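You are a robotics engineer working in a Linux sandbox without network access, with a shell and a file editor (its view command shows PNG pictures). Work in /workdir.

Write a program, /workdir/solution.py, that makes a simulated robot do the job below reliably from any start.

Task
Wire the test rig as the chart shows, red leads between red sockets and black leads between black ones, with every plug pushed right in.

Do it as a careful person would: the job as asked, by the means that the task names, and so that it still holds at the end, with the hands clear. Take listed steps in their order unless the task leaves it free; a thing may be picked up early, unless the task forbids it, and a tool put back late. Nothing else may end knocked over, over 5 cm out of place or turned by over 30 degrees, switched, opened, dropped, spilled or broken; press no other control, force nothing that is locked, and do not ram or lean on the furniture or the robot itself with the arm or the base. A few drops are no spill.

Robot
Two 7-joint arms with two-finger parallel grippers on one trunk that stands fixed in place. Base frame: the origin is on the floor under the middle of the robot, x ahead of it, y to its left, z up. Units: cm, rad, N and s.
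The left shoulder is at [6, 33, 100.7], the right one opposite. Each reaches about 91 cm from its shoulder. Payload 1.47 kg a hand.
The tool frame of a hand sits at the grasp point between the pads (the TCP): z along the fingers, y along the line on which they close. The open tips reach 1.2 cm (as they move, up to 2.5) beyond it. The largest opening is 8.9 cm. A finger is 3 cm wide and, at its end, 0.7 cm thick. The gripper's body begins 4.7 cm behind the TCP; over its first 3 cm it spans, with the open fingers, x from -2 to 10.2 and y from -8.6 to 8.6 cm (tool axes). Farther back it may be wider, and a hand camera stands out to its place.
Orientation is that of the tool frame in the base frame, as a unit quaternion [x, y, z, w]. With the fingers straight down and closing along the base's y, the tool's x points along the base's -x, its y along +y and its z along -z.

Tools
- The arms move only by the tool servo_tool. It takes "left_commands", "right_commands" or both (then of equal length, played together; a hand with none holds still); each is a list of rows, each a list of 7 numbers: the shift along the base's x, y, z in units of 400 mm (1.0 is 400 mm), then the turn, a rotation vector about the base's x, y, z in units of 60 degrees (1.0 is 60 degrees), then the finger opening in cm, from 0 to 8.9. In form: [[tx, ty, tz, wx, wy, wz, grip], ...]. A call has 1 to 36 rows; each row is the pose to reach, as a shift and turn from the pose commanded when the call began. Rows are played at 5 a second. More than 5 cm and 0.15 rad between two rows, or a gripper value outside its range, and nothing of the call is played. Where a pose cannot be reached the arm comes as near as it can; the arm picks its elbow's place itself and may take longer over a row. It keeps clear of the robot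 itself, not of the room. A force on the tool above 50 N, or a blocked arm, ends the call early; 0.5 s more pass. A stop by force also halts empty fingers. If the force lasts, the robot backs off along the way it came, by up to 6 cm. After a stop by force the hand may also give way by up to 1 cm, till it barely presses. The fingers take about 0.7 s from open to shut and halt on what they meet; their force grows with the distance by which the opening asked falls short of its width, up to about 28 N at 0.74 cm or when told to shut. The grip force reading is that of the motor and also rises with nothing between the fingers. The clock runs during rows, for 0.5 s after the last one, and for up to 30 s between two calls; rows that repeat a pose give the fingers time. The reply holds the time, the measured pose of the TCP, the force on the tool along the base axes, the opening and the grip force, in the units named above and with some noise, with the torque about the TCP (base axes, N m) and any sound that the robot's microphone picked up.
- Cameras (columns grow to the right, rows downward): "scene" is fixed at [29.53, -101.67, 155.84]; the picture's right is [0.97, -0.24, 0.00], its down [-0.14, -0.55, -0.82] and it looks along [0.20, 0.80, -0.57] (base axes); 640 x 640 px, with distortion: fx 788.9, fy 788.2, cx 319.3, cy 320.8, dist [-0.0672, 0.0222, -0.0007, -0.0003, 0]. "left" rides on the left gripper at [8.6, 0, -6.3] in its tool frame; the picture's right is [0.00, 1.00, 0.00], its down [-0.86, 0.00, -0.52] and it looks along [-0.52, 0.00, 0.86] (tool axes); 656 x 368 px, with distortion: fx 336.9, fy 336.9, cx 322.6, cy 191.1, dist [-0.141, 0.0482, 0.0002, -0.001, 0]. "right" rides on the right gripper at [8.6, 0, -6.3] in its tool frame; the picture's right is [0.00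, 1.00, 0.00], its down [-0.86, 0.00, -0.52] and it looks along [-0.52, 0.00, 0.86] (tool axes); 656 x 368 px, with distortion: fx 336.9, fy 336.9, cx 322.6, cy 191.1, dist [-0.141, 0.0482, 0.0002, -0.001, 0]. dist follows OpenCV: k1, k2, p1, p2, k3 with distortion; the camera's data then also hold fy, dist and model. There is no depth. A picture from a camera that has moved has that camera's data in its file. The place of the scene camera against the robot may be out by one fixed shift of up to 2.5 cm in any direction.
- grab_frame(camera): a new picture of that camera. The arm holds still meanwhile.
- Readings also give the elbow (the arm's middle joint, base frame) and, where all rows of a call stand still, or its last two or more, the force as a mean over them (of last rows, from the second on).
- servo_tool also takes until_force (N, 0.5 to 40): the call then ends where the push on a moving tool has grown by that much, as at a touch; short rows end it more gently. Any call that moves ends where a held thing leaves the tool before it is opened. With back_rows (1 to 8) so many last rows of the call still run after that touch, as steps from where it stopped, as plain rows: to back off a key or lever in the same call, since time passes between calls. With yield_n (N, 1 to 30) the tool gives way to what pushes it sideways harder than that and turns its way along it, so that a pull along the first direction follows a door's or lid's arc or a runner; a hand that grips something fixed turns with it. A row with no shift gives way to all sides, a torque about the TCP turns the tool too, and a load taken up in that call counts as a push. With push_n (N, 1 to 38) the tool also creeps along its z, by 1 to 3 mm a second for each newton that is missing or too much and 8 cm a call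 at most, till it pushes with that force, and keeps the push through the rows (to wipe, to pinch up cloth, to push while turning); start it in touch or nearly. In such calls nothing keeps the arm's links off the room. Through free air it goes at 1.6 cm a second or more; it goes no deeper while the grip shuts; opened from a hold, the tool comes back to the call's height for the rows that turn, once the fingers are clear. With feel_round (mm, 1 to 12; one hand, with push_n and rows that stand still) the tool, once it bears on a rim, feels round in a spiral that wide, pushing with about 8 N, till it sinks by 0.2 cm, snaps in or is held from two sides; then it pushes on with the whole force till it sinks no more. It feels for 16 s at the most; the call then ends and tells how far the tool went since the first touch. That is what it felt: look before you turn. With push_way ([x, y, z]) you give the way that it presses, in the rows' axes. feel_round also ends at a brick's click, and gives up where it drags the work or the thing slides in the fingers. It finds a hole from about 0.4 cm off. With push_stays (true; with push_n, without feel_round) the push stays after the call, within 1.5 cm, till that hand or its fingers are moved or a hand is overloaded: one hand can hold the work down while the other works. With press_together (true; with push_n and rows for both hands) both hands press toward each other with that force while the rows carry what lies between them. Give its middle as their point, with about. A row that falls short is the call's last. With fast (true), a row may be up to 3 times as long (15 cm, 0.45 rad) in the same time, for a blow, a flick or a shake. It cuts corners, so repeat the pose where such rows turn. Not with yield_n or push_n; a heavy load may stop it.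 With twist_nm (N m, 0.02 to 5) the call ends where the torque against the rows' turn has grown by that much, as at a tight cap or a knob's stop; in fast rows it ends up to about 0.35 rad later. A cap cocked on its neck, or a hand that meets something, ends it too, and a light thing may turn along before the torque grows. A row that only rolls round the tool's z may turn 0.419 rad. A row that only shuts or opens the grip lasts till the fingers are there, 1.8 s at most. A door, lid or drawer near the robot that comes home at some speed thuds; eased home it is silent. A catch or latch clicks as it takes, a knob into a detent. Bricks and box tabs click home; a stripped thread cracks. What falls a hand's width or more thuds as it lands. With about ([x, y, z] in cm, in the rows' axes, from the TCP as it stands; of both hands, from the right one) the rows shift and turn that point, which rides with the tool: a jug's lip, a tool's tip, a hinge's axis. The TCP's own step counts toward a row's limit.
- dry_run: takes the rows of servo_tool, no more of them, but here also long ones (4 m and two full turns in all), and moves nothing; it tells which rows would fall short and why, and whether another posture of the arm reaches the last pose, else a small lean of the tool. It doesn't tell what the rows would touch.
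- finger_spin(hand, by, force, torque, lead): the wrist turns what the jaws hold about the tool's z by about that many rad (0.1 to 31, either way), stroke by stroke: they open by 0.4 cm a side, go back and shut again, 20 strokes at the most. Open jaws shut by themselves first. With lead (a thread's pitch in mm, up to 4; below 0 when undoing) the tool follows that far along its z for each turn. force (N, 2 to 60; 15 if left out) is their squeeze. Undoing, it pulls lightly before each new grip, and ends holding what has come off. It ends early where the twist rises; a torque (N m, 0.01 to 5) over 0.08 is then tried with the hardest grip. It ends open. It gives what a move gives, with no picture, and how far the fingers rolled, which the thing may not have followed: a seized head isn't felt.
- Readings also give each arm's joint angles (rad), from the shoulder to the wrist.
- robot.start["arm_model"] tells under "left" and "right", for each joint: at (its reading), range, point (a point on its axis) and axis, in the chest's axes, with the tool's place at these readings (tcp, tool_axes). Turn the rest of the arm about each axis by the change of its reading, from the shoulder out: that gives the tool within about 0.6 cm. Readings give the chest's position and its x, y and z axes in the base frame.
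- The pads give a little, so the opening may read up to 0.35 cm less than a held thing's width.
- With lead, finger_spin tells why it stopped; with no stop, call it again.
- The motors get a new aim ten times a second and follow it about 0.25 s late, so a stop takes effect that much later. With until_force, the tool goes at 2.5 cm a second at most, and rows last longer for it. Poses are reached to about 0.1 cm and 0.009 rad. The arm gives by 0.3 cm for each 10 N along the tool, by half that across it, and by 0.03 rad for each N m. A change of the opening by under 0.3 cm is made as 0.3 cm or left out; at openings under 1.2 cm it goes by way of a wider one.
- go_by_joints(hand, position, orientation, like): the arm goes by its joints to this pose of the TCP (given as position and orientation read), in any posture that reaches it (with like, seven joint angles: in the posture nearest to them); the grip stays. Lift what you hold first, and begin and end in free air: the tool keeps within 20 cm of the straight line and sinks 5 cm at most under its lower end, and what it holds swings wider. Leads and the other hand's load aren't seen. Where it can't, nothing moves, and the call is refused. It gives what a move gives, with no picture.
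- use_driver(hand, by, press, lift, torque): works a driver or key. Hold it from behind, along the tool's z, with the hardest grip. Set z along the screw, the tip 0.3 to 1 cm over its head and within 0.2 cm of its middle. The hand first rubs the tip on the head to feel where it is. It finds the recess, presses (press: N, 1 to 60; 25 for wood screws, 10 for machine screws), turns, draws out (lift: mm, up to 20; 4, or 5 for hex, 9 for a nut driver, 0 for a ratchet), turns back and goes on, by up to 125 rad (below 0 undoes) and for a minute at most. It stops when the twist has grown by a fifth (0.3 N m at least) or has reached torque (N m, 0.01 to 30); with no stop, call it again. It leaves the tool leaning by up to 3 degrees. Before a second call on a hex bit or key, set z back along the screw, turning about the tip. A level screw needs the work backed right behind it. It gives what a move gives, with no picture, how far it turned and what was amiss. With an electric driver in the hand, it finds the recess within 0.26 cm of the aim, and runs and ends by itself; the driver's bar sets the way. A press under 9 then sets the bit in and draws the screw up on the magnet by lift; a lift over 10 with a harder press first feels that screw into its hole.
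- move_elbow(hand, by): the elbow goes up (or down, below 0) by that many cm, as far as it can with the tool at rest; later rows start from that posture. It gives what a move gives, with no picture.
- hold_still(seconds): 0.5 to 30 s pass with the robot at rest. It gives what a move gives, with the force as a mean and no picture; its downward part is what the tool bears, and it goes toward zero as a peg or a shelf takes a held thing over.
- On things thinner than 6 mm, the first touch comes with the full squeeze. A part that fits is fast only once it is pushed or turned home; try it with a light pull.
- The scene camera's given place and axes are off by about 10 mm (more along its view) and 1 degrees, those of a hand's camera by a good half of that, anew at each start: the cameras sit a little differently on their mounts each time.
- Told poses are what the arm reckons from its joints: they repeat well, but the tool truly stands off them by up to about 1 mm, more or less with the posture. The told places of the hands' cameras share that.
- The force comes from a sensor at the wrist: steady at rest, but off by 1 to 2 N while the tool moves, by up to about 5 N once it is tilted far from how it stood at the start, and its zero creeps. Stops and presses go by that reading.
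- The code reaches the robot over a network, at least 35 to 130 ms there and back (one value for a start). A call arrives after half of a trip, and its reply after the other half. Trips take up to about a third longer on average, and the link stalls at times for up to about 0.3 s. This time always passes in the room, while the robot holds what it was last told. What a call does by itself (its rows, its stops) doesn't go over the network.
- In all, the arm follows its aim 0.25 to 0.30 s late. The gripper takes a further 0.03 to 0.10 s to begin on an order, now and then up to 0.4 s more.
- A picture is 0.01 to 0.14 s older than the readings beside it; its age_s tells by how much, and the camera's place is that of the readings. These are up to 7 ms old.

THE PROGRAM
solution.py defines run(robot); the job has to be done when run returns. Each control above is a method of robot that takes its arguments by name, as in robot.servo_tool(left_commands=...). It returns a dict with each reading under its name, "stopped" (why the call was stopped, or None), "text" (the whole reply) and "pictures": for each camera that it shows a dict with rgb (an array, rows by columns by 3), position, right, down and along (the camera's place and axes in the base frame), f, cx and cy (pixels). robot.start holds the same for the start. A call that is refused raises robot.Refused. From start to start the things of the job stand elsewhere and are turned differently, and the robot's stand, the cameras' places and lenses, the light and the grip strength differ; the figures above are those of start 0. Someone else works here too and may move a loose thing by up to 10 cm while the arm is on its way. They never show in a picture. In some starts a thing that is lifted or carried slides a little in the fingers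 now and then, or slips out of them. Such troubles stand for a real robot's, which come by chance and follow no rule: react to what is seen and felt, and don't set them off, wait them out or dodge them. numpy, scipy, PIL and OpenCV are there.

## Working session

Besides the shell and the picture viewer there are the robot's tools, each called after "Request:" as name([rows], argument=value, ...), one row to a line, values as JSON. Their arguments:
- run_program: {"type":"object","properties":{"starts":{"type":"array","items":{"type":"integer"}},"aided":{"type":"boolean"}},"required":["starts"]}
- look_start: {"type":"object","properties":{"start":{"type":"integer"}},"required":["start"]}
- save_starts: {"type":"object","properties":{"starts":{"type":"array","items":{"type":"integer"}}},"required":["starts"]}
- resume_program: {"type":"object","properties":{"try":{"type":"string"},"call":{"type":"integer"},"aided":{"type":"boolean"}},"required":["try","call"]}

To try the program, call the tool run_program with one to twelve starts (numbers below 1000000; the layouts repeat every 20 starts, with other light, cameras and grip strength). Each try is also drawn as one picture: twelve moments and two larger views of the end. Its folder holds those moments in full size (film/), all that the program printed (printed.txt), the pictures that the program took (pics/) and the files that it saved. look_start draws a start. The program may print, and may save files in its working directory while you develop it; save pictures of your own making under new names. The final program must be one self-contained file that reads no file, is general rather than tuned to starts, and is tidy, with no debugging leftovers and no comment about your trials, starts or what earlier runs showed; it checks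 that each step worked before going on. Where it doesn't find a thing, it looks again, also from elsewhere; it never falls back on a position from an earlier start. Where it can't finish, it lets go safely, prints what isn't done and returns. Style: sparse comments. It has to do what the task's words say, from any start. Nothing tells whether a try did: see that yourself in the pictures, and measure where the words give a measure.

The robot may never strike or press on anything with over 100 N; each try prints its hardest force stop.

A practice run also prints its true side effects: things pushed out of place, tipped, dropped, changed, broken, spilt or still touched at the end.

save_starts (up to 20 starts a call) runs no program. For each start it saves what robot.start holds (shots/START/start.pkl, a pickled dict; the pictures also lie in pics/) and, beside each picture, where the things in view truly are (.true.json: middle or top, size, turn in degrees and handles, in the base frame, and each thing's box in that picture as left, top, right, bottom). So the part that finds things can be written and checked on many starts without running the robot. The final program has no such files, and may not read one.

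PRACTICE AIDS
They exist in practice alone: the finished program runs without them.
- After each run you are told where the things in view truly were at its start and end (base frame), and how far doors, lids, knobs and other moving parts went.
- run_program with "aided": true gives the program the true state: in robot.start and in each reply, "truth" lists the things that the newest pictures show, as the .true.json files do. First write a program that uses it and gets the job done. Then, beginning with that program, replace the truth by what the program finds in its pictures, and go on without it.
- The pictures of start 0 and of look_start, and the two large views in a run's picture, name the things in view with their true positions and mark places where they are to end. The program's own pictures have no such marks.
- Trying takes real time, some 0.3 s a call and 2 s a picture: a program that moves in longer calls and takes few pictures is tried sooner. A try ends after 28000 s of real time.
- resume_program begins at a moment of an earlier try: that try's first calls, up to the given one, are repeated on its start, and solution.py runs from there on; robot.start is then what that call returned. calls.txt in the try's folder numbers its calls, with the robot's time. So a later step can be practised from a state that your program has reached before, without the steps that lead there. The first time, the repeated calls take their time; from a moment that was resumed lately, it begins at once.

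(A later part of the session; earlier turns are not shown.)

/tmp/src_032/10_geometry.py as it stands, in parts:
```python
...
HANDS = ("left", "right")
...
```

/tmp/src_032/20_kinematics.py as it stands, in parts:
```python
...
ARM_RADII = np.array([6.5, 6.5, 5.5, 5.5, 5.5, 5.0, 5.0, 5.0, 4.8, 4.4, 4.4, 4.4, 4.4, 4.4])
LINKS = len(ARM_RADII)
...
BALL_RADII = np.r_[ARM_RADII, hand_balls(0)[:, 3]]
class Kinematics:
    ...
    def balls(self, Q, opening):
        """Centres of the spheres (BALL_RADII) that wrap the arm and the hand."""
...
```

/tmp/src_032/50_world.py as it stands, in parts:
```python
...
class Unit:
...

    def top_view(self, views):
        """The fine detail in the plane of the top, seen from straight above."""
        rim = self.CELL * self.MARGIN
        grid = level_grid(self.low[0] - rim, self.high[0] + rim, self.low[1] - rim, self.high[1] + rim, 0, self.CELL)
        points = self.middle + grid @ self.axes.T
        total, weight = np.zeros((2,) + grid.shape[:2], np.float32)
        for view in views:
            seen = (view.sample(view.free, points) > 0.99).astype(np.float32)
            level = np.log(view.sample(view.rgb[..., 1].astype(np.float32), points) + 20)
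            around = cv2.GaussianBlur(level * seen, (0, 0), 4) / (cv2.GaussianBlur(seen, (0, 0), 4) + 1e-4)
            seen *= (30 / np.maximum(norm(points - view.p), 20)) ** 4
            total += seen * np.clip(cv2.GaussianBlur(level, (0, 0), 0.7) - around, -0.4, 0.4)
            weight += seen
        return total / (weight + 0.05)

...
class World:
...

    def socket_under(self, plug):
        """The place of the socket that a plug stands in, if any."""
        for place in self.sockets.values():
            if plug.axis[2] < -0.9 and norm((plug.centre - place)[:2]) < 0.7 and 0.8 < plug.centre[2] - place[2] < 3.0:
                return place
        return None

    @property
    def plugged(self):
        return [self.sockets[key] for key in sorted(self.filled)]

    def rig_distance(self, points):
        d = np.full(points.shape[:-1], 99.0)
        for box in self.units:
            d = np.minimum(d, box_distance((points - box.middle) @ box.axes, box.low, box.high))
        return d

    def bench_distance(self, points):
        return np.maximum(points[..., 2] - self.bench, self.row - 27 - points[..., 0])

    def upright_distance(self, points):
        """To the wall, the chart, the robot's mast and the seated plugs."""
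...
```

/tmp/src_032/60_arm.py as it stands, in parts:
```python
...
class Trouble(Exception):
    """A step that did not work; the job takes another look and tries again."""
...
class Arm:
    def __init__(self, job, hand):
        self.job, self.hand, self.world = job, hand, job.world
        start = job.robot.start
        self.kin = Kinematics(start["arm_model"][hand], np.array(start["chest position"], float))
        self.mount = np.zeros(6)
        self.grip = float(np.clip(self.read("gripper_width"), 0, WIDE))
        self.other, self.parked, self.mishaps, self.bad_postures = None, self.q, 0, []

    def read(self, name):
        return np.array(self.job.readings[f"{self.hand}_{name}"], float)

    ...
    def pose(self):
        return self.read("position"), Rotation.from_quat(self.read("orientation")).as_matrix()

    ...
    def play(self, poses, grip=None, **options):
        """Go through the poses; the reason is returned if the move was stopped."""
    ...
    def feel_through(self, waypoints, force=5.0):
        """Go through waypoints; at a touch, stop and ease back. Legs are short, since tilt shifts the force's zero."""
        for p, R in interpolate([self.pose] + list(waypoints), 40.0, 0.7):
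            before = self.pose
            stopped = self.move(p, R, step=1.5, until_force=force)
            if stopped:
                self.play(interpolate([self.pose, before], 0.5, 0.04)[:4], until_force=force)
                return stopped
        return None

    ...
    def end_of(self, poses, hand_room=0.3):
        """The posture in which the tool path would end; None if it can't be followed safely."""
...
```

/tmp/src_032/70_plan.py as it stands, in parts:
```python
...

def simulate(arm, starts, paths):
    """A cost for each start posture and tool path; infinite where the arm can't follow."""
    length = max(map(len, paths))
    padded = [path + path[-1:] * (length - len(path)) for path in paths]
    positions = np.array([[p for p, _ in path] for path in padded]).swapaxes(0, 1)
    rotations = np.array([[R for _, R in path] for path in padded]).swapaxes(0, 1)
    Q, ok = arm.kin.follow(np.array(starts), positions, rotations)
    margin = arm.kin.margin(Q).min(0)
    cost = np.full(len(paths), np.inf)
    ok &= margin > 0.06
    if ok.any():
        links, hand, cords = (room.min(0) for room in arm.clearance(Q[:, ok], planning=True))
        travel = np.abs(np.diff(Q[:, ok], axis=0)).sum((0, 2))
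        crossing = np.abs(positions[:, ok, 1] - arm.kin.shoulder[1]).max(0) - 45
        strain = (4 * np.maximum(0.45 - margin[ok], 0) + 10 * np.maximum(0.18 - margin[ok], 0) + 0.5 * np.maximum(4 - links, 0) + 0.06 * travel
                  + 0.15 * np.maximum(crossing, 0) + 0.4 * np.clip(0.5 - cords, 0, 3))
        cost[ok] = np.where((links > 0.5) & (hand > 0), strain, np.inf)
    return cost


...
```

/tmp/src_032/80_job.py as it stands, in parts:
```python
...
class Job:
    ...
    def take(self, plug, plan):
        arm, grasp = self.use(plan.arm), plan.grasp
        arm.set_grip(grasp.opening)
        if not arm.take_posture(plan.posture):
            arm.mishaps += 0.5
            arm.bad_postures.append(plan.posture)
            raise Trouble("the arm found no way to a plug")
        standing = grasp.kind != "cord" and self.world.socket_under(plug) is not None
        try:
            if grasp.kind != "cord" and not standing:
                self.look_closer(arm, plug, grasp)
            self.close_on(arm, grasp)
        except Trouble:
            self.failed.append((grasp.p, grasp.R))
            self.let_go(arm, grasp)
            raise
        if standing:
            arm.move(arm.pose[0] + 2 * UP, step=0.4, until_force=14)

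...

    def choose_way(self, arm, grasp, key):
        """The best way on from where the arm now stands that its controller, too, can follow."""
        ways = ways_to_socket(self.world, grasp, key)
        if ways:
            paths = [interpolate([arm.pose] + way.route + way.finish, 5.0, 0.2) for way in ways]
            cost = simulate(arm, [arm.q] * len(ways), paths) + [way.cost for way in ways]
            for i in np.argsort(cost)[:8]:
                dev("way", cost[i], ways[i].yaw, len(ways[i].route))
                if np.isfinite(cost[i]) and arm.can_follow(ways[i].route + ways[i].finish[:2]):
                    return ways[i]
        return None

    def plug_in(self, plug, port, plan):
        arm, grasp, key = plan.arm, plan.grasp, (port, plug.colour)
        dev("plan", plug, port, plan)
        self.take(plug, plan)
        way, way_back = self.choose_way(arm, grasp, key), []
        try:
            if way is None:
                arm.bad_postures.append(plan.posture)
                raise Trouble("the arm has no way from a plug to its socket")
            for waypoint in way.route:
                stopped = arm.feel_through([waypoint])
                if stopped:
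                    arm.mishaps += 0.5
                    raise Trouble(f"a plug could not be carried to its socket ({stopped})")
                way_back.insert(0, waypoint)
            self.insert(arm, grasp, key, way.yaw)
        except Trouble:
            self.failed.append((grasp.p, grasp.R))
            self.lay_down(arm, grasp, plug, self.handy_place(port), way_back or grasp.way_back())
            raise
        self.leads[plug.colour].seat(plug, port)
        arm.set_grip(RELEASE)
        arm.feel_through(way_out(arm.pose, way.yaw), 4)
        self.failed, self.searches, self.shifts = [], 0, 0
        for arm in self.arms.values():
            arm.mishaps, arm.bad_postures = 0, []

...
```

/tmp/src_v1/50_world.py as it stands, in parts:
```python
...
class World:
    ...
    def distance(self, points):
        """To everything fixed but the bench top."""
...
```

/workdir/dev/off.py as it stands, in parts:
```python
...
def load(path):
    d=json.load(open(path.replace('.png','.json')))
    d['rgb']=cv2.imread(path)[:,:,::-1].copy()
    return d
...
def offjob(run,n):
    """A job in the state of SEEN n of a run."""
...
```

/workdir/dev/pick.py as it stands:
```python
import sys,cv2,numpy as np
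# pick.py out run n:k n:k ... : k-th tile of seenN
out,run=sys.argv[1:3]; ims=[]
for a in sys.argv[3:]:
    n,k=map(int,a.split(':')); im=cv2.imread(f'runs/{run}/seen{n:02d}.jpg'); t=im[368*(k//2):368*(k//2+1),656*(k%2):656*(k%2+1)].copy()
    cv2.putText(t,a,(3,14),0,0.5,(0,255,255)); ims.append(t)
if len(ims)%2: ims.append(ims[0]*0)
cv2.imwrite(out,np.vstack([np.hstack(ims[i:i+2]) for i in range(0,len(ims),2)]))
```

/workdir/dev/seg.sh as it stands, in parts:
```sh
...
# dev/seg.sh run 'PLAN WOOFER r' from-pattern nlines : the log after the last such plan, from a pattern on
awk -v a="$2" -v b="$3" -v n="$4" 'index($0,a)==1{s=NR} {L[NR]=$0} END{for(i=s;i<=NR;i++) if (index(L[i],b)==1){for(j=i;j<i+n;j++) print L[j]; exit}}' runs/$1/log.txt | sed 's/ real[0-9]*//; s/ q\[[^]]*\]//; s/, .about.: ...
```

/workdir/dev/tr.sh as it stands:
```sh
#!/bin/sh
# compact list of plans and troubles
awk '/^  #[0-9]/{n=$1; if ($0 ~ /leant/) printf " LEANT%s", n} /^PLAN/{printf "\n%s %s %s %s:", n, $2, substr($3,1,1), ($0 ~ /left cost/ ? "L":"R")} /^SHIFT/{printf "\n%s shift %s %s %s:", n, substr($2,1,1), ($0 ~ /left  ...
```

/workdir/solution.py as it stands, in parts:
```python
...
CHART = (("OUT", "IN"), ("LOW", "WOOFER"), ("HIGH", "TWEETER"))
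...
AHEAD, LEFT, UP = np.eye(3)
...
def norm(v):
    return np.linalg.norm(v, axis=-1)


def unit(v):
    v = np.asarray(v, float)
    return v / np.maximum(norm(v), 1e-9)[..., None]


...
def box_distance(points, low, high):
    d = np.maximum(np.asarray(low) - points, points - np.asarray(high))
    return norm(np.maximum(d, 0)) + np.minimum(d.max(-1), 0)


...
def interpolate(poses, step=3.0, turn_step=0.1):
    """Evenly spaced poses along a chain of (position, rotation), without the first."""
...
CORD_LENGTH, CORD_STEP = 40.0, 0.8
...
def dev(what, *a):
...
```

```bash
cd /workdir; python3 - <<'E'
def sub(f,a,b):
    s=open(f).read(); assert s.count(a)==1,(f,a,s.count(a)); open(f,'w').write(s.replace(a,b))
sub('src/50_world.py','''    def top_view(self, views):''','''    def distance(self, points):
        return box_distance((points - self.middle) @ self.axes, self.low, self.high)

    def top_view(self, views):''')
sub('src/50_world.py','''d = np.minimum(d, box_distance((points - box.middle) @ box.axes, box.low, box.high))''','''d = np.minimum(d, box.distance(points))''')
sub('src/60_arm.py','''    @property
    def width(self):''','''    @property
    def force(self):
        return self.read("contact_force")

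    @property
    def width(self):''')
sub('src/60_arm.py','''        self.other, self.parked, self.mishaps, self.bad_postures = None, self.q, 0, []
''','''        self.other, self.parked, self.mishaps, self.bad_postures = None, self.q, 0, []
        self.force_at_stop = np.zeros(3)
''')
sub('src/60_arm.py','''            if stopped:
                self.play(interpolate([self.pose, before]''','''            if stopped:
                self.force_at_stop = self.force
                self.play(interpolate([self.pose, before]''')
sub('src/70_plan.py','''def simulate(arm, starts, paths):''','''def find_snag(world, plug):
    """Where a plug's cord meets the foot of a unit, and the start and direction of the line to draw it out along.

    A level pull drags the unit along; a steep one, away from its middle, takes its weight off the cord.
    """
    cord = np.zeros((0, 3)) if plug.cord is None else plug.cord
    near = np.flatnonzero((world.rig_distance(cord) < 1.0) & (cord[:, 2] < world.bench + 1.5))
    if not len(near):
        return None
    vanishes = near[-1] > len(cord) - 8 and len(cord) * CORD_STEP < CORD_LENGTH - 6
    spot = cord[near[-1] if vanishes else near[world.rig_distance(cord[near]).argmin()]]
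    box = min(world.units, key=lambda box: box.distance(spot))
    y = (spot - box.middle) @ box.axes[:, 1]
    corner = min(box.low[1], box.high[1], key=lambda side: abs(side - y))
    if abs(corner - y) < 4:
        y = corner
    elif vanishes:
        y += 12 * np.sign((spot - plug.tail) @ box.axes[:, 1])
    foot = np.clip([-np.inf, y, -np.inf], box.low, box.high)
    outward = unit((2 * foot - box.low - box.high) * [1, 1, 0])
    return spot, box.middle + box.axes @ foot, unit(UP + 0.4 * box.axes @ outward)


def simulate(arm, starts, paths):''')
sub('src/80_job.py','''    def choose_way(self, arm, grasp, key):''','''    def draw_out(self, arm, grasp, plug, slack):
        """If the held plug was held back by a cord that is caught under a unit, pull that cord free."""
        snag, held = find_snag(self.world, plug), arm.pose[1] @ grasp.centre
        dev("snag", snag, arm.force_at_stop - slack)
        if snag is None or arm.width < 0.1:
            return
        spot, foot, way = snag
        if (arm.force_at_stop - slack) @ unit(spot - arm.pose[0] - held) < 1.5:
            return
        first = max(norm(spot - arm.pose[0] - held), 13)
        for length in np.arange(first, CORD_LENGTH + 6, 3):
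            place = foot + length * way
            line = interpolate([arm.pose, (place - held, arm.pose[1])], 1.0)
            if plug.mate is not None and plug.mate.port and norm(place - plug.mate.tail) > CORD_LENGTH - 3:
                break
            if arm.end_of(line) is None or arm.play(line, until_force=12):
                break
            pull = norm(arm.force - slack)
            dev("drawn", length, pull)
            if pull > 17 or (pull < 2.5 and length > first + 5):
                break

    def choose_way(self, arm, grasp, key):''')
sub('src/80_job.py','''        way, way_back = self.choose_way(arm, grasp, key), []
''','''        way, way_back, slack = self.choose_way(arm, grasp, key), [], arm.force
''')
sub('src/80_job.py','''                    arm.mishaps += 0.5
                    raise Trouble(f"a plug could not''','''                    arm.mishaps += 0.5
                    self.draw_out(arm, grasp, plug, slack)
                    raise Trouble(f"a plug could not''')
E
cat > dev/probe_only.py <<'E'
_init = Job.__init__
def _only(self, robot):
    _init(self, robot)
    for task in self.setbacks:
        if task != (("OUT", "IN"), "black"): self.setbacks[task] = 99
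    self.task = (("OUT", "IN"), "black")
    self.setbacks[self.task] = 7
Job.__init__ = _only
_beg = Job.beginnings
def _begin(self, leads):
    k = int(self.robot.start['pictures']['scene']['f'] * 10) % 3
    for c in _beg(self, leads):
        if c[1] == CHART[0] and leads.colour == 'black' and c[3] == 'IN': yield c
Job.beginnings = _begin
_verdict = lambda robot: ' | '.join(l.strip()[:70] for l in open('log.txt') if l.startswith(('TRACK', 'PUSHED', 'OUT-', 'The ', 'SHIFT'))) + ' '.join(l.split()[2] for l in open('log.txt') if l.startswith('DRAWN'))
E
sh dev/build.sh; cat dev/probe_only.py >> solution.py
```

```text
built
```

Request:
run_program(starts=[16,36,56,76], aided=true)

```text
start 16: the program ran to its end; ended at 547 s after 252 calls; force stops 0; side effects: none; picture: runs/033_start16/film.png
truly, at the start (base frame, cm): red test lead middle [47.7, 23.9, 74.3]; red banana plug middle [46.0, 36.4, 74.6], turned 84.0 degrees; red banana plug middle [50.2, 36.2, 74.6], turned 176.0 degrees; black test lead middle [55.4, 36.3, 74.3]; black banana plug middle [48.6, 47.0, 74.6], turned -158.0 degrees; black banana plug middle [52.5, 48.6, 74.6], turned -157.0 degrees; red test lead middle [50.8, 5.7, 74.3]; red banana plug middle [48.0, 18.5, 74.6], turned 178.0 degrees; red banana plug middle [52.4, 17.7, 74.6], turned -171.0 degrees; black test lead middle [50.4, -1.5, 74.4]; black banana plug middle [41.7, 7.9, 74.6], turned 34.0 degrees; black banana plug middle [45.4, 10.0, 74.7], turned 23.0 degrees; red test lead middle [36.0, -30.5, 74.0]; red banana plug middle [40.3, -18.6, 74.6], turned -31.0 degrees; red banana plug middle [43.9, -20.8, 74.6], turned -30.0 degrees; black test lead middle [52.9, -24.8, 74.3]
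truly, at the end (base frame, cm): red test lead middle [48.4, 24.3, 74.3]; red banana plug middle [49.4, 36.6, 74.6], turned -11.0 degrees; red banana plug middle [50.8, 36.6, 74.6], turned 175.0 degrees; black test lead middle [57.5, 28.4, 83.7]; black banana plug middle [61.2, 18.8, 80.8], turned 143.0 degrees; black banana plug middle [58.8, 33.7, 81.3], turned 126.0 degrees; red test lead middle [50.8, 5.7, 74.3]; red banana plug middle [48.0, 18.5, 74.7], turned -116.0 degrees; red banana plug middle [52.4, 17.7, 74.7], turned -171.0 degrees; black test lead middle [50.4, -1.5, 74.4]; black banana plug middle [41.7, 7.9, 74.7], turned 35.0 degrees; black banana plug middle [45.4, 10.0, 74.7], turned 22.0 degrees; red test lead middle [36.0, -30.5, 74.0]; red banana plug middle [40.3, -18.6, 74.6], turned -31.0 degrees; red banana plug middle [43.9, -20.8, 74.6], turned -30.0 degrees; black test lead middle [52.9, -24.8, 74.3]
OUT-IN, black: a plug could not be carried to its socket (stopped in r | TRACK OUT 0.88 0.02 [-1.95  1.2   0.  ] -0.138 MOVED | PUSHED 1.92 True | SHIFT b[53.38 47.93 74.69][-0.41  0.91  0.02]0.92 left cost 2.02 grasp | TRACK OUT 0.92 0.14 [-0.9  0.6  0. ] -0.054 MOVED | OUT-IN, black: a plug could not be carried to its socket (stopped in r | OUT-IN, black: a plug could not be carried to its socket (stopped in r | TRACK OUT 0.92 0.03 [ 1.8  -1.65  0.  ] 0.144 MOVED | PUSHED 1.88 True3.96 6.19 10.74 9.46 10.42 9.41 0.47 pushes 2 shifts 1 strokes 0 leant 2 troubles 3 Not done: the red lead from HIGH to TWEETER. Not done: the black lead from HIGH to TWEETER. Not done: the red lead from LOW to WOOFER. Not done: the black lead from LOW to WOOFER. Not done: the red lead from OUT to IN.

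start 36: the program ran to its end; ended at 545 s after 249 calls; force stops 0; side effects: none; picture: runs/033_start36/film.png
truly, at the start (base frame, cm): red test lead middle [47.6, 23.9, 74.3]; red banana plug middle [46.0, 36.4, 74.6], turned 84.0 degrees; red banana plug middle [50.2, 36.3, 74.6], turned 176.0 degrees; black test lead middle [55.3, 36.3, 74.3]; black banana plug middle [48.6, 47.0, 74.6], turned -158.0 degrees; black banana plug middle [52.5, 48.6, 74.6], turned -157.0 degrees; red test lead middle [50.8, 5.7, 74.3]; red banana plug middle [48.0, 18.5, 74.6], turned 178.0 degrees; red banana plug middle [52.4, 17.8, 74.6], turned -171.0 degrees; black test lead middle [50.4, -1.4, 74.4]; black banana plug middle [41.7, 7.9, 74.6], turned 35.0 degrees; black banana plug middle [45.4, 10.1, 74.7], turned 23.0 degrees; red test lead middle [36.0, -30.5, 74.0]; red banana plug middle [40.3, -18.6, 74.6], turned -30.0 degrees; red banana plug middle [43.9, -20.8, 74.6], turned -30.0 degrees; black test lead middle [52.9, -24.8, 74.3]
truly, at the end (base frame, cm): red test lead middle [48.0, 24.3, 74.3]; red banana plug middle [47.5, 37.1, 74.7], turned 173.0 degrees; red banana plug middle [50.2, 36.3, 74.7], turned -1.0 degrees; black test lead middle [60.4, 28.1, 79.1]; black banana plug middle [61.2, 18.8, 80.8], turned -72.0 degrees; black banana plug middle [52.8, 39.7, 75.1], turned -153.0 degrees; red test lead middle [50.8, 5.7, 74.3]; red banana plug middle [48.0, 18.5, 74.7], turned -96.0 degrees; red banana plug middle [52.4, 17.8, 74.6], turned -171.0 degrees; black test lead middle [50.4, -1.4, 74.4]; black banana plug middle [41.7, 7.9, 74.6], turned 35.0 degrees; black banana plug middle [45.4, 10.1, 74.7], turned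 23.0 degrees; red test lead middle [36.0, -30.5, 74.0]; red banana plug middle [40.3, -18.6, 74.6], turned -30.0 degrees; red banana plug middle [43.9, -20.8, 74.6], turned -30.0 degrees; black test lead middle [52.9, -24.8, 74.3]
OUT-IN, black: a plug could not be carried to its socket (stopped in r | TRACK OUT 0.93 -0.02 [-3.45  1.8   0.  ] -0.234 MOVED | PUSHED 1.48 True | OUT-IN, black: the other end of a black lead was not found | SHIFT b[52.45 40.49 75.13][-0.44  0.87  0.22]0.68 left cost 3.77 grasp | TRACK OUT 0.91 0.25 [ 0.9 -0.3  0. ] 0.060 MOVED | OUT-IN, black: no way was found to take a plug | OUT-IN, black: no way was found to take a plug | OUT-IN, black: no way was found to take a plug | OUT-IN, black: no way was found to take a plug | OUT-IN, black: no way was found to take a plug | OUT-IN, black: no way was found to take a plug | OUT-IN, black: no way was found to take a plug | OUT-IN, black: no way was found to take a plug | OUT-IN, black: no way was found to take a plug1.71 6.44 7.93 8.44 2.11 pushes 1 shifts 1 strokes 0 leant 0 troubles 11 Not done: the red lead from HIGH to TWEETER. Not done: the black lead from HIGH to TWEETER. Not done: the red lead from LOW to WOOFER. Not done: the black lead from LOW to WOOFER. Not done: the red lead from OUT to IN. Not done: the black lead from OUT to IN.

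start 56: the program ran to its end; ended at 381 s after 156 calls; force stops 0; side effects: none; picture: runs/033_start56/film.png
truly, at the start (base frame, cm): red test lead middle [47.7, 23.9, 74.3]; red banana plug middle [46.0, 36.4, 74.6], turned 84.0 degrees; red banana plug middle [50.2, 36.2, 74.6], turned 176.0 degrees; black test lead middle [55.4, 36.3, 74.3]; black banana plug middle [48.6, 47.0, 74.6], turned -158.0 degrees; black banana plug middle [52.5, 48.6, 74.6], turned -157.0 degrees; red test lead middle [50.8, 5.7, 74.3]; red banana plug middle [48.0, 18.5, 74.6], turned 178.0 degrees; red banana plug middle [52.4, 17.7, 74.6], turned -171.0 degrees; black test lead middle [50.4, -1.5, 74.4]; black banana plug middle [41.7, 7.9, 74.6], turned 34.0 degrees; black banana plug middle [45.4, 10.0, 74.7], turned 23.0 degrees; red test lead middle [36.0, -30.5, 74.0]; red banana plug middle [40.3, -18.6, 74.6], turned -31.0 degrees; red banana plug middle [43.9, -20.8, 74.6], turned -30.0 degrees; black test lead middle [52.9, -24.8, 74.3]
truly, at the end (base frame, cm): red test lead middle [50.0, 27.6, 74.3]; red banana plug middle [51.8, 41.1, 74.6], turned 169.0 degrees; red banana plug middle [52.6, 38.2, 74.6], turned 180.0 degrees; black test lead middle [58.7, 25.9, 80.7]; black banana plug middle [61.2, 18.8, 80.8], turned -48.0 degrees; black banana plug middle [61.0, 32.2, 81.3], turned 127.0 degrees; red test lead middle [50.8, 7.4, 74.3]; red banana plug middle [48.0, 21.2, 74.7], turned -161.0 degrees; red banana plug middle [52.4, 18.1, 74.7], turned -167.0 degrees; black test lead middle [50.5, -1.4, 74.4]; black banana plug middle [41.7, 7.9, 74.7], turned 35.0 degrees; black banana plug middle [45.5, 10.1, 74.7], turned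 32.0 degrees; red test lead middle [36.0, -30.5, 74.0]; red banana plug middle [40.3, -18.6, 74.6], turned -31.0 degrees; red banana plug middle [43.9, -20.8, 74.6], turned -30.0 degrees; black test lead middle [52.9, -24.8, 74.3]
PUSHED 1.82 True | OUT-IN, black: a plug could not be carried to its socket (stopped in r | TRACK OUT 0.91 0.16 [ 1.05 -1.05  0.  ] 0.102 MOVED | PUSHED 1.75 True9.84 5.22 10.74 9.66 0.24 pushes 2 shifts 0 strokes 0 leant 0 troubles 1 Not done: the red lead from HIGH to TWEETER. Not done: the black lead from HIGH to TWEETER. Not done: the red lead from LOW to WOOFER. Not done: the black lead from LOW to WOOFER. Not done: the red lead from OUT to IN.

start 76: the program ran to its end; ended at 560 s after 257 calls; force stops 0; side effects: none; picture: runs/033_start76/film.png
truly, at the start (base frame, cm): red test lead middle [47.6, 23.9, 74.3]; red banana plug middle [46.0, 36.4, 74.6], turned 84.0 degrees; red banana plug middle [50.2, 36.3, 74.6], turned 176.0 degrees; black test lead middle [55.3, 36.3, 74.3]; black banana plug middle [48.6, 47.0, 74.6], turned -158.0 degrees; black banana plug middle [52.5, 48.6, 74.6], turned -157.0 degrees; red test lead middle [50.8, 5.7, 74.3]; red banana plug middle [48.0, 18.5, 74.6], turned 178.0 degrees; red banana plug middle [52.4, 17.8, 74.6], turned -171.0 degrees; black test lead middle [50.4, -1.4, 74.4]; black banana plug middle [41.7, 7.9, 74.6], turned 35.0 degrees; black banana plug middle [45.4, 10.1, 74.7], turned 23.0 degrees; red test lead middle [36.0, -30.5, 74.0]; red banana plug middle [40.3, -18.6, 74.6], turned -30.0 degrees; red banana plug middle [43.9, -20.8, 74.6], turned -30.0 degrees; black test lead middle [52.9, -24.8, 74.3]
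truly, at the end (base frame, cm): red test lead middle [48.4, 24.5, 74.3]; red banana plug middle [46.0, 37.3, 74.7], turned -178.0 degrees; red banana plug middle [50.2, 36.4, 74.7], turned -178.0 degrees; black test lead middle [57.2, 27.9, 85.0]; black banana plug middle [57.2, 35.3, 81.3], turned 86.0 degrees; black banana plug middle [61.2, 18.8, 80.8], turned -135.0 degrees; red test lead middle [51.0, 5.8, 74.3]; red banana plug middle [49.2, 18.6, 74.7], turned -29.0 degrees; red banana plug middle [52.4, 17.8, 74.7], turned -171.0 degrees; black test lead middle [50.5, -1.4, 74.4]; black banana plug middle [41.7, 7.9, 74.7], turned 35.0 degrees; black banana plug middle [45.4, 10.1, 74.7], turned 31.0 degrees; red test lead middle [36.0, -30.5, 74.0]; red banana plug middle [40.3, -18.6, 74.6], turned -30.0 degrees; red banana plug middle [43.9, -20.8, 74.6], turned -30.0 degrees; black test lead middle [52.9, -24.8, 74.3]
OUT-IN, black: a plug could not be carried to its socket (stopped in r | TRACK OUT 0.93 -0.02 [-2.7  1.5  0. ] -0.180 MOVED | PUSHED 1.43 False | OUT-IN, black: the fingers missed a plug that stands in its socket | SHIFT b[61.95 19.44 80.3 ][-0.86 -0.5   0.09]0.79 left cost 1.25 grasp | PUSHED 1.61 True | SHIFT b[45.49 25.74 74.77][ 0.64 -0.76  0.1 ]0.78 left cost 0.78 grasp | PUSHED 1.86 True | TRACK OUT 0.13 0.00 [11.25 -3.9   0.  ] -0.4324.73 9.29 9.44 10.0 9.95 9.78 8.76 1.49 pushes 3 shifts 2 strokes 0 leant 0 troubles 2 Not done: the red lead from HIGH to TWEETER. Not done: the black lead from HIGH to TWEETER. Not done: the red lead from LOW to WOOFER. Not done: the black lead from LOW to WOOFER. Not done: the red lead from OUT to IN.
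```

```bash
cd /workdir; for s in 16 36 76; do sh dev/tr.sh 033_start$s; grep -h '^SNAG\|leant' runs/033_start$s/log.txt | sed 's/array//g; s/ real[0-9]*//; s/ q\[[^]]*\]//' | cut -c1-330; done; python3 dev/pick.py v/a.png 033_start36 2:0 2:3 3:0 3:3 5:0 5:3; cat /tmp/o0 /tmp/o1; ls /tmp/c7*
```

```text
 s1
#22 IN b L: LEANT#47 LEANT#49 [#55 a plug could not be carried to its socket (stopped i] s2
#68 IN b L: 1.92! s3
#103 shift b L ends: s4
#134 OUT b L: [#149 a plug could not be carried to its socket (stopped i] s5
#162 OUT b L: [#188 a plug could not be carried to its socket (stopped i] s6
#199 OUT b L: 1.88! s7 s8 s9 [Not done: the red lead from HIGH to TWEETER.] [Not done: the black lead from HIGH to TWEETER.] [Not done: the red lead from LOW to WOOFER.] [Not done: the black lead from LOW to WOOFER.] [Not done: the red lead from OUT to IN.]
SNAG (([60.11, 28.81, 74.29]), ([56.35, 29.47, 74.19]), ([-0.23, -0.3 ,  0.93])) [0.2 3.4 0.1]
  #47 servo left n7 {'until_force': 6} t123.2 p[50.12, 23.83, 96.88] F[0.1, 1.4, 1.0] w1.23  stopped in row 4 (left hand): the arm was blocked (forearm on something outside); the commanded pose is now th ['the left forearm leant on something, up to 82 N']
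  #49 servo left n7 {'until_force': 6} t131.7 p[50.2, 25.35, 95.22] F[-0.1, 1.1, 1.3] w1.23  stopped in row 4 (left hand): the arm was blocked (forearm on something outside); the commanded pose is now th ['the left forearm leant on something, up to 80 N']
SNAG (([53.03, 35.52, 75.42]), ([52.94, 32.57, 74.19]), ([-0.28, -0.25,  0.93])) [ 3.   1.5 -1.7]
SNAG (([52.63, 33.61, 75.2 ]), ([52.94, 32.57, 74.19]), ([-0.28, -0.25,  0.93])) [ 3.2 -0.4 -2.3]
 s1
#22 IN b L: [#73 a plug could not be carried to its socket (stopped i] s2
#85 IN b L: 1.48! s3 [#119 the other end of a black lead was not found] s4
#127 shift b L cord: s5 [#159 no way was found to take a plug] s6 [#167 no way was found to take a plug] s7 [#175 no way was found to take a plug] s8 [#183 no way was found to take a plug] s9 [#191 no way was found to take a plug] s10 [#199 no way was found to take a plug] s11 [#207 no way was found to take a plug] s12 [#215 no way was found to take a plug] s13 [#223 no way was found to take a plug] s14 s15 s16 [Not done: the red lead from HIGH to TWEETER.] [Not done: the black lead from HIGH to TWEETER.] [Not done: the red lead from LOW to WOOFER.] [Not done: the black lead from LOW to WOOFER.] [Not done: the red lead from OUT to IN.] [Not done: the black lead from OUT to IN.]
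SNAG (([59.9 , 29.01, 74.4 ]), ([56.22, 29.62, 74.09]), ([-0.22, -0.3 ,  0.93])) [-0.4  3.  -1.1]
 s1
#22 IN b L: [#57 a plug could not be carried to its socket (stopped i] s2
#68 IN b R: 1.43 [#99 the fingers missed a plug that stands in its socket] s3
#110 shift b L ends: s4
#138 IN b R: 1.61! s5
#175 shift b L ends: s6
#202 OUT b L: 1.86! s7 s8 s9 [Not done: the red lead from HIGH to TWEETER.] [Not done: the black lead from HIGH to TWEETER.] [Not done: the red lead from LOW to WOOFER.] [Not done: the black lead from LOW to WOOFER.] [Not done: the red lead from OUT to IN.]
SNAG (([59.96, 29.1 , 74.37]), ([56.28, 29.65, 74.18]), ([-0.22, -0.3 ,  0.93])) [-0.3  2.9 -2.6]
/tmp/c7.py
/tmp/c7_0.pkl
/tmp/c7_1.pkl
```

View /workdir/v/a.png

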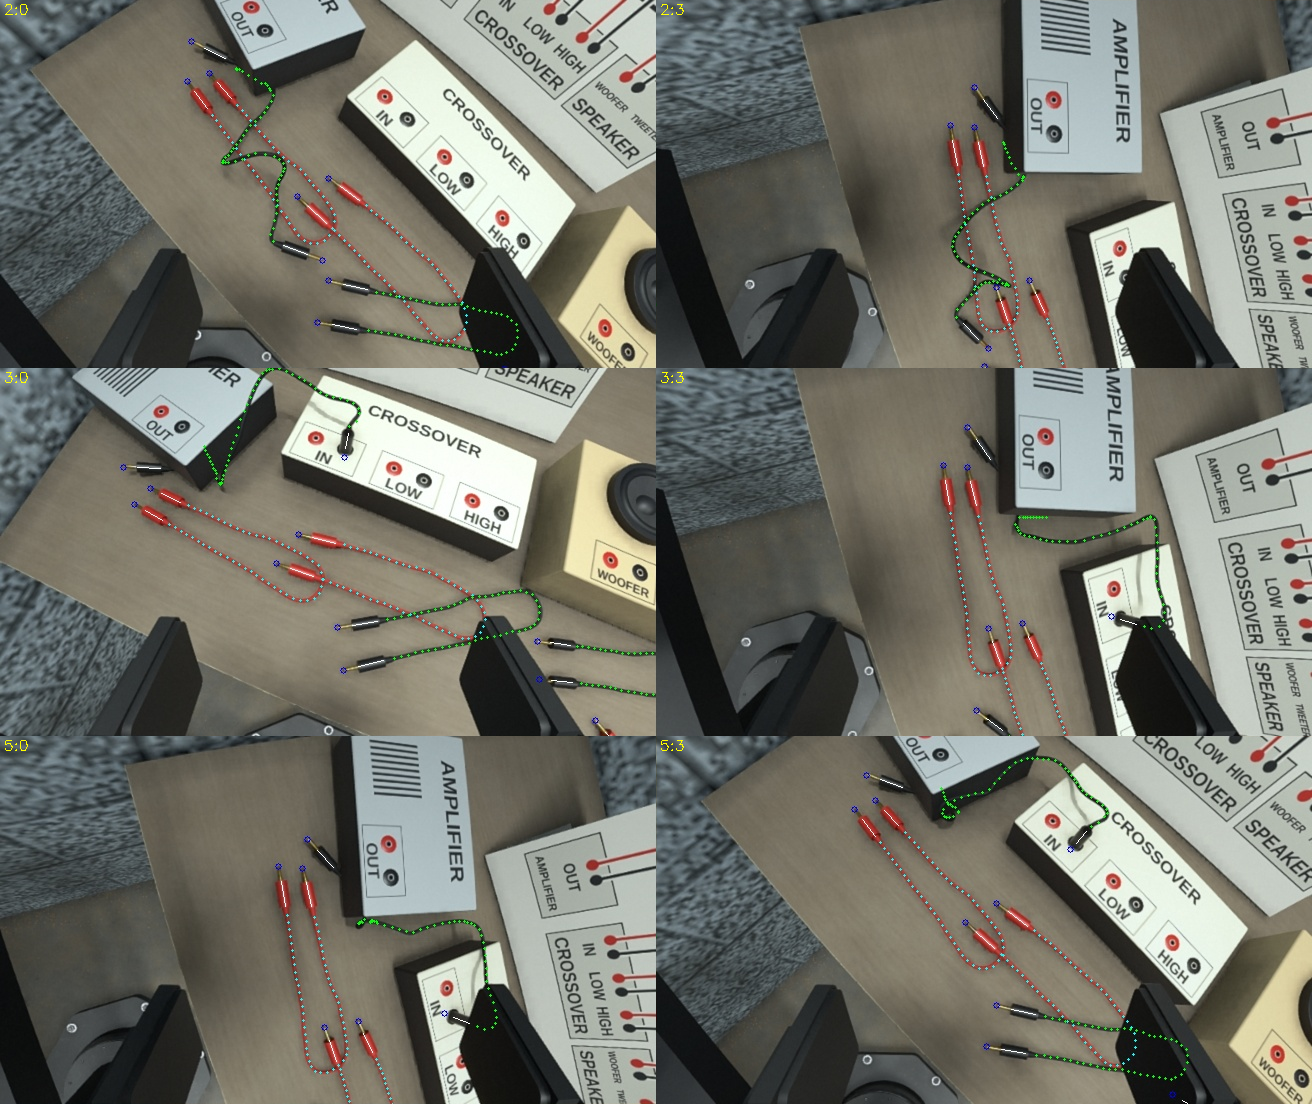

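```bash
cd /workdir; awk '/^  #[0-9]/{n=substr($1,2)+0} n>=33&&n<=57' runs/033_start16/log.txt | sed 's/ real[0-9]*//' | cut -c1-230; sed -n 40,100p src/20_kinematics.py; grep SURVEY runs/033_start16/log.txt | cut -c1-60
python3 - <<'E'
import pickle,numpy as np
R=sum((pickle.load(open(f'/tmp/c7_{i}.pkl','rb')) for i in (0,1)),[])
for c in ('red','black'):
    A=np.array([r[3] for r in R if r[2]==c]); print(c,len(A))
    for k,(name,th) in enumerate((('old',.12),('K',.09),('KH',.06))):
        t,f=A[:,k,:,0],A[:,k,:,1]
        print('  ',name,'either',(t.max(1)>th).sum(),'both',(t.min(1)>th).sum(),'false',(f.max(1)>th).sum(),'false only',((f.max(1)>th)&(t.max(1)<=th)).sum(),'true fits',np.percentile(t[t>-1],[0,5,50]).round(2),'false fits',np.sort(f[f>-1]).round(2))
E
```

```text
  #33 servo left n1  t76.1 p[49.29, 45.88, 76.86] F[0.2, -0.3, 0.1] w1.28 q[ 0.5   0.41 -0.72  2.29  0.17  0.58 -1.49]   
WAY 2.25 0.8 6
  #34 dry ok
  #35 servo left n3 {'until_force': 5.0} t78.1 p[49.26, 45.83, 79.8] F[0.5, -0.4, 0.0] w1.28 q[ 0.55  0.33 -0.77  2.29  0.09  0.65 -1.45]   
  #36 servo left n5 {'until_force': 5.0} t81.5 p[49.34, 45.81, 86.87] F[1.2, -2.9, -1.9] w1.28 q[ 0.62  0.14 -0.85  2.23 -0.1   0.84 -1.34]   
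  #37 servo left n5 {'until_force': 5.0} t84.2 p[49.66, 41.09, 86.88] F[0.0, 0.0, -0.3] w1.28 q[ 0.73  0.21 -0.89  2.16  0.03  0.97 -0.85]   
  #38 servo left n6 {'until_force': 5.0} t86.8 p[50.1, 36.07, 86.86] F[0.3, -0.1, -0.2] w1.28 q[ 0.79  0.25 -0.88  2.11  0.16  1.06 -0.36]   
  #39 servo left n5 {'until_force': 5.0} t89.3 p[50.44, 31.26, 86.84] F[0.5, 0.0, -0.5] w1.28 q[ 0.85  0.26 -0.88  2.1   0.28  1.07  0.13]   
  #40 servo left n8 {'until_force': 5.0} t94.3 p[51.29, 20.4, 86.83] F[-0.3, 0.5, 0.7] w1.28 q[ 1.32  0.11 -0.97  2.33 -0.3   0.63  1.03]   
  #41 servo left n8 {'until_force': 5.0} t99.3 p[52.19, 10.53, 86.69] F[0.4, 3.1, 0.2] w1.23 q[ 1.6   0.41 -0.97  2.19 -0.63  0.68  1.75]  stopped in row 8 (left hand): the force on the tool changed by as much as was asked; the co
  #42 servo left n4 {'until_force': 5.0} t100.7 p[51.97, 12.34, 86.91] F[0.0, 0.8, 1.4] w1.23 q[ 1.55  0.32 -0.97  2.23 -0.61  0.65  1.64]   
SNAG (array([60.11, 28.81, 74.29]), array([56.35, 29.47, 74.19]), array([-0.23, -0.3 ,  0.93])) [0.2 3.4 0.1]
  #43 servo left n14 {'until_force': 12} t106.7 p[51.14, 22.95, 95.14] F[0.9, 1.6, -3.3] w1.23 q[ 1.55 -0.31 -1.04  2.36 -1.09  1.02  1.69]   
DRAWN 20.43 3.96
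  #44 servo left n4 {'until_force': 12} t108.6 p[50.43, 21.95, 98.17] F[0.8, 3.0, -5.1] w1.23 q[ 1.55 -0.38 -0.96  2.32 -1.07  1.14  1.67]   
DRAWN 23.43 6.19
LAY None
  #45 servo left n5 {'until_force': 6} t114.8 p[50.43, 22.92, 96.99] F[-0.4, 0.7, 1.0] w1.23 q[ 1.54 -0.4  -1.02  2.32 -1.01  1.09  1.56]  stopped in row 2 (left hand): the force on the tool changed by as much as was asked; the co
  #46 servo left n4 {'until_force': 6} t116.2 p[50.44, 22.05, 98.0] F[0.4, 2.5, -3.1] w1.23 q[ 1.53 -0.36 -0.95  2.32 -1.05  1.12  1.66]   
LAY None
  #47 servo left n7 {'until_force': 6} t123.2 p[50.12, 23.83, 96.88] F[0.1, 1.4, 1.0] w1.23 q[ 1.45 -0.43 -0.95  2.38 -1.07  1.06  1.39]  stopped in row 4 (left hand): the arm was blocked (forearm on something outside); the comman
  #48 servo left n4 {'until_force': 6} t124.6 p[50.29, 22.77, 97.49] F[-0.1, 0.8, 0.4] w1.23 q[ 1.45 -0.37 -0.92  2.35 -1.04  1.07  1.53]   
LAY None
  #49 servo left n7 {'until_force': 6} t131.7 p[50.2, 25.35, 95.22] F[-0.1, 1.1, 1.3] w1.23 q[ 1.37 -0.41 -0.95  2.42 -1.06  0.97  1.26]  stopped in row 4 (left hand): the arm was blocked (forearm on something outside); the comman
  #50 servo left n4 {'until_force': 6} t133.1 p[50.21, 23.88, 96.52] F[-0.2, 0.8, 1.1] w1.23 q[ 1.37 -0.37 -0.89  2.38 -1.04  1.01  1.41]   
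LAY None
  #51 servo left n36 {'until_force': 3} t144.3 p[50.24, 23.85, 87.57] F[-0.2, 1.2, 1.3] w1.23 q[ 1.36 -0.08 -1.    2.48 -1.06  0.65  1.54]   
  #52 servo left n36 {'until_force': 3} t152.1 p[50.24, 23.86, 78.69] F[-0.2, 0.3, 1.9] w1.23 q[ 1.31  0.36 -1.01  2.49 -0.99  0.23  1.66]   
  #53 servo left n6 {'until_force': 3} t153.3 p[50.17, 23.86, 78.26] F[-0.4, 0.7, 1.7] w1.23 q[ 1.3   0.38 -1.01  2.49 -0.99  0.21  1.67]  stopped in row 3 (left hand): the force on the tool changed by as much as was asked; the co
  #54 servo left n1  t154.3 p[50.21, 23.95, 78.25] F[-0.3, 0.8, 1.5] w2.99 q[ 1.3   0.39 -1.01  2.49 -0.99  0.21  1.67]   
  #55 servo left n2 {'until_force': 5} t156.9 p[48.63, 22.73, 82.83] F[-0.1, 0.9, 1.3] w2.99 q[ 1.44  0.1  -1.08  2.52 -1.06  0.47  1.65]   
OUT-IN, black: a plug could not be carried to its socket (stopped in row 8 (left hand): the force on the tool changed by as much as was asked; the commanded pose now lies on the row's line, as far along as the tool got)
  #56 servo left n3 {'until_force': 5.0} t158.7 p[49.78, 19.99, 82.33] F[-0.1, 0.9, 1.6] w2.99 q[ 1.41  0.21 -1.    2.46 -0.91  0.44  1.6 ]   
  #57 servo left n8 {'until_force': 5.0} t163.7 p[49.72, 20.02, 93.29] F[-0.2, 0.9, 1.4] w2.99 q[ 1.48 -0.23 -0.96  2.38 -0.99  0.92  1.5 ]   
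        for i, K in enumerate(self.skew):
            points[:, i], axes[:, i] = R @ self.points[i] + t, R @ self.axes[i]
            angle = Q[:, i, None, None]
            R = R @ (np.eye(3) + np.sin(angle) * K + (1 - np.cos(angle)) * (K @ K))
            t = points[:, i] - R @ self.points[i]
        return R @ self.tcp + t, R @ self.tool, points, axes

    def step(self, Q, p, R, damping=1e-5):
        """The least joint motion toward a pose, as the controller makes it, and the pose error."""
        p0, R0, points, axes = self.forward(Q)
        J = np.concatenate([np.cross(axes, p0[:, None] - points) / 50, axes], 2)
        error = np.c_[(p - p0) / 50, turn_between(R0, R)]
        normal = np.swapaxes(J, 1, 2) @ J + damping * np.eye(6)
        return (J @ np.linalg.solve(normal, error[..., None]))[..., 0], norm(error)

    def solve(self, seeds, p, R, margin=0.2):
        """Postures that reach the pose, one from each seed, and which of them succeeded."""
        Q = np.array(seeds, float)
        for i in range(45):
            dq, error = self.step(Q, p, R, 1e-2 if i < 12 else 1e-4)
            dq *= np.minimum(1, 0.4 / np.maximum(np.abs(dq).max(1), 1e-9))[:, None]
            Q = np.clip(Q + dq, self.low + margin, self.high - margin)
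        return Q, error < 1e-3

    def follow(self, Q, positions, rotations):
        """Joint paths for tool paths, indexed by step and then by candidate."""
        path, ok = [], np.ones(len(Q), bool)
        for p, R in zip(positions, rotations):
            before = Q
            for _ in range(3):
                dq, error = self.step(Q, p, R)
                Q = Q + np.clip(dq, -0.3, 0.3)
            ok &= (error < 5e-3) & (np.abs(Q - before).max(1) < 0.4)
            path.append(Q)
        return np.array(path), ok

    def margin(self, Q):
        """Room to the joint limits and to a stretched elbow."""
        return np.minimum(np.minimum(Q - self.low, self.high - Q).min(-1), Q[..., 3] - 0.6)

    def seeds(self, p):
        yaw = np.arctan2(p[1] - self.shoulder[1], p[0] - self.shoulder[0])
        wrists = [(0, 0.8, 0), (0, 0.8, 2), (0, 0.8, -2), (0, -0.8, 0), (2, 1, -2), (-2, 1, 2)]
        mirror = np.array([self.sense, 1, self.sense, 1, self.sense, 1, self.sense])
        return mirror * np.array([[yaw + swing, lean, -0.8 * swing, 2.0, *wrist] for wrist in wrists
                                  for swing, lean in ((0, 0.3), (0.7, 0.7), (-0.7, 0.7), (1.3, 0.5), (-1.3, 0.5))])

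    def balls(self, Q, opening):
        """Centres of the spheres (BALL_RADII) that wrap the arm and the hand."""
        p, R, points, axes = self.forward(Q)
        upper, elbow, wrist = points[:, 2], points[:, 3], points[:, 4]
        fore, neck = axes[:, 4] * self.sense, p - 24.7 * R[:, :, 2]
        arm = [0.5 * (upper + self.shoulder), 0.8 * upper + 0.2 * self.shoulder,
               elbow + 7.5 * axes[:, 3], elbow - 3 * axes[:, 3],
               wrist - 28 * fore + 5 * axes[:, 3], wrist - 26 * fore, wrist - 20 * fore, wrist - 14 * fore,
               wrist - 7 * fore, wrist, wrist + 4 * axes[:, 5], wrist - 4 * axes[:, 5],
               neck, neck + 5 * R[:, :, 2]]
        hand = p[:, None] + hand_balls(opening)[:, :3] @ np.swapaxes(R, 1, 2)
        return np.concatenate([np.stack(arm, 1), hand], 1)


SURVEY (54.0372643893294,) 74.12016847955682 [ 0.15  0.54 -0
red 44
   old either 41 both 37 false 0 false only 0 true fits [0.29 0.34 0.4 ] false fits []
   K either 40 both 37 false 0 false only 0 true fits [0.25 0.29 0.35] false fits []
   KH either 42 both 38 false 0 false only 0 true fits [0.2  0.25 0.32] false fits []
black 52
   old either 47 both 36 false 1 false only 0 true fits [0.01 0.24 0.32] false fits [0.29]
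   K either 49 both 37 false 2 false only 0 true fits [0.16 0.2  0.28] false fits [0.1  0.23]
   KH either 50 both 39 false 1 false only 0 true fits [0.11 0.15 0.24] false fits [0.05 0.2 ]
```

```bash
cd /workdir; cat > /tmp/sub.py <<'E'
def sub(f,a,b):
    f='/workdir/'+f; s=open(f).read(); assert s.count(a)==1,(f,a,s.count(a)); open(f,'w').write(s.replace(a,b))
E
cat > /tmp/c8.py <<'E'
exec(open('/workdir/dev/off.py').read())
import re
job,st=offjob('runs/033_start16',1); a=job.left
for q in ([1.55,-0.38,-0.96,2.32,-1.07,1.14,1.67],[1.54,-0.4,-1.02,2.32,-1.01,1.09,1.56],[1.45,-0.43,-0.95,2.38,-1.07,1.06,1.39],[1.37,-0.41,-0.95,2.42,-1.06,0.97,1.26]):
    b=a.kin.balls(np.array(q),2)[0]; print(np.round(job.world.wall-b[:9,1]-BALL_RADII[:9],1))
# least link room over all calls of the last batch
for run in sorted(glob.glob('runs/027_*')):
    job,st=offjob(run,1); out=[]
    for h in HANDS:
        Q=np.array([[float(x) for x in re.search(r' q\[([^]]*)\]',l).group(1).split()] for l in open(run+'/log.txt') if l.startswith('  #') and f' {h} ' in l and ' q[' in l])
        job.arms[h].other.parked=np.array(pickle.load(open(run+'/seen03.pkl','rb'))['parked'][job.arms[h].other.hand])
        b=job.arms[h].kin.balls(Q,2)[:,:LINKS]; w=job.world
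        r=(np.minimum(np.minimum(w.upright_distance(b),w.rig_distance(b)),w.bench_distance(b))-ARM_RADII).min(1)
        out.append(np.sort(r)[:3].round(1))
    print(run[-3:],*out)
E
export OMP_NUM_THREADS=1 OPENBLAS_NUM_THREADS=1; python3 /tmp/c8.py; awk '/^  #[0-9]/{n=substr($1,2)+0} n>=84&&n<=100' runs/033_start76/log.txt | sed 's/ real[0-9]*//; s/ q\[[^]]*\]//' | cut -c1-260
```

```text
[ 8.6  5.3  1.1  9.2  7.6 13.2 17.  20.7 25.4]
[ 8.3  4.9  0.   8.4  6.  11.7 15.2 18.8 23.2]
[ 8.   4.3 -0.9  7.6  5.  10.7 14.3 17.9 22.2]
[ 8.3  4.9 -0.9  8.   4.7 10.5 13.7 16.8 20.8]
101 [2.5 2.5 2.5] [4.2 4.2 4.2]
108 [2.7 3.7 3.9] [4.3 5.1 5.6]
114 [2.2 2.2 4. ] [5.1 5.1 5.2]
115 [-0.8  2.3  2.4] [2.4 3.6 4.1]
120 [-0.7  1.7  1.7] [2.9 2.9 5. ]
123 [1.  1.  1.1] [4.3 5.  5. ]
124 [-9.3 -2.2 -2.1] [3.5 3.5 3.9]
126 [-0.8  2.3  2.5] [3.7 3.9 4. ]
130 [1.6 2.2 2.3] [1.6 2.9 2.9]
131 [1.9 1.9 2. ] [3.7 3.7 3.8]
132 [1.8 1.8 1.9] [5.2 5.8 6.3]
136 [1. 1. 1.] [4.7 4.8 4.8]
  #84 servo right n5 {'until_force': 5.0} t204.4 p[46.53, 16.93, 86.82] F[0.1, 0.1, -0.4] w1.24   
  #85 servo right n5 {'until_force': 5.0} t206.9 p[48.28, 18.82, 86.76] F[0.2, -0.3, -0.2] w1.24   
  #86 servo right n8 {'until_force': 5.0} t211.7 p[58.93, 19.0, 88.32] F[0.1, -0.6, -0.4] w1.24   
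  #87 servo right n2 {'until_force': 5.0} t213.7 p[58.79, 18.94, 86.79] F[0.3, -0.7, -0.1] w1.24   
  #88 look right 110_right.png
HELD [ 0.09 -0.02  0.14] [-0.99  0.    0.17] 0.01 [0.79 0.72 0.78] [ 0.12 -0.1   0.  ] 1.12
  #89 servo right n19 {'until_force': 4} t217.7 p[58.76, 18.79, 83.34] F[0.3, -0.3, 1.0] w1.2  stopped in row 13 (right hand): the force on the tool changed by as much as was asked; the commanded pose now  
FIRST [-0.04 -0.01 -0.38]
  #90 servo right n8 {'push_n': 22, 'feel_round': 5, 'about': [2.5845400093695665, 0.02820939075206816, -3.0813872557286803]} t220.8 p[58.39, 18.9, 82.21] F[-2.2, -2.8, 1.9] w0.92  stopped in row 8 (right hand): it sank and bears again, or is held from two sid
PUSHED 1.43 False
  #91 servo right n1  t221.8 p[58.54, 18.94, 82.27] F[0.3, -0.9, 0.0] w1.88   
  #92 servo right n1  t222.6 p[58.51, 18.92, 82.63] F[0.5, -0.8, -0.1] w1.88   
  #93 servo right n1  t223.6 p[58.46, 18.88, 82.64] F[-1.2, -2.3, 0.6] w0.96   
  #94 dry ok
LAY [43.26 17.51 78.52]
  #95 servo right n5 {'until_force': 6} t227.1 p[58.47, 18.93, 89.12] F[0.3, -0.8, -0.3] w0.92   
  #96 servo right n7 {'until_force': 6} t228.8 p[55.56, 18.65, 89.07] F[0.3, -0.2, 0.0] w0.0  stopped in row 5 (right hand): the held thing left the tool; the commanded pose is now the measured one 
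  #97 servo right n4 {'until_force': 6} t230.2 p[56.68, 18.78, 89.04] F[0.1, -0.5, -0.6] w0.0   
  #98 servo right n3 {'until_force': 6} t232.0 p[58.9, 18.9, 86.87] F[0.2, -0.6, 0.4] w0.0   
  #99 servo right n1  t233.0 p[58.91, 18.9, 86.87] F[0.2, -0.6, 0.0] w2.4   
OUT-IN, black: the fingers missed a plug that stands in its socket
  #100 servo right n1 {'until_force': 5.0} t233.8 p[58.91, 18.9, 86.87] F[0.2, -0.6, -0.1] w2.4   
```

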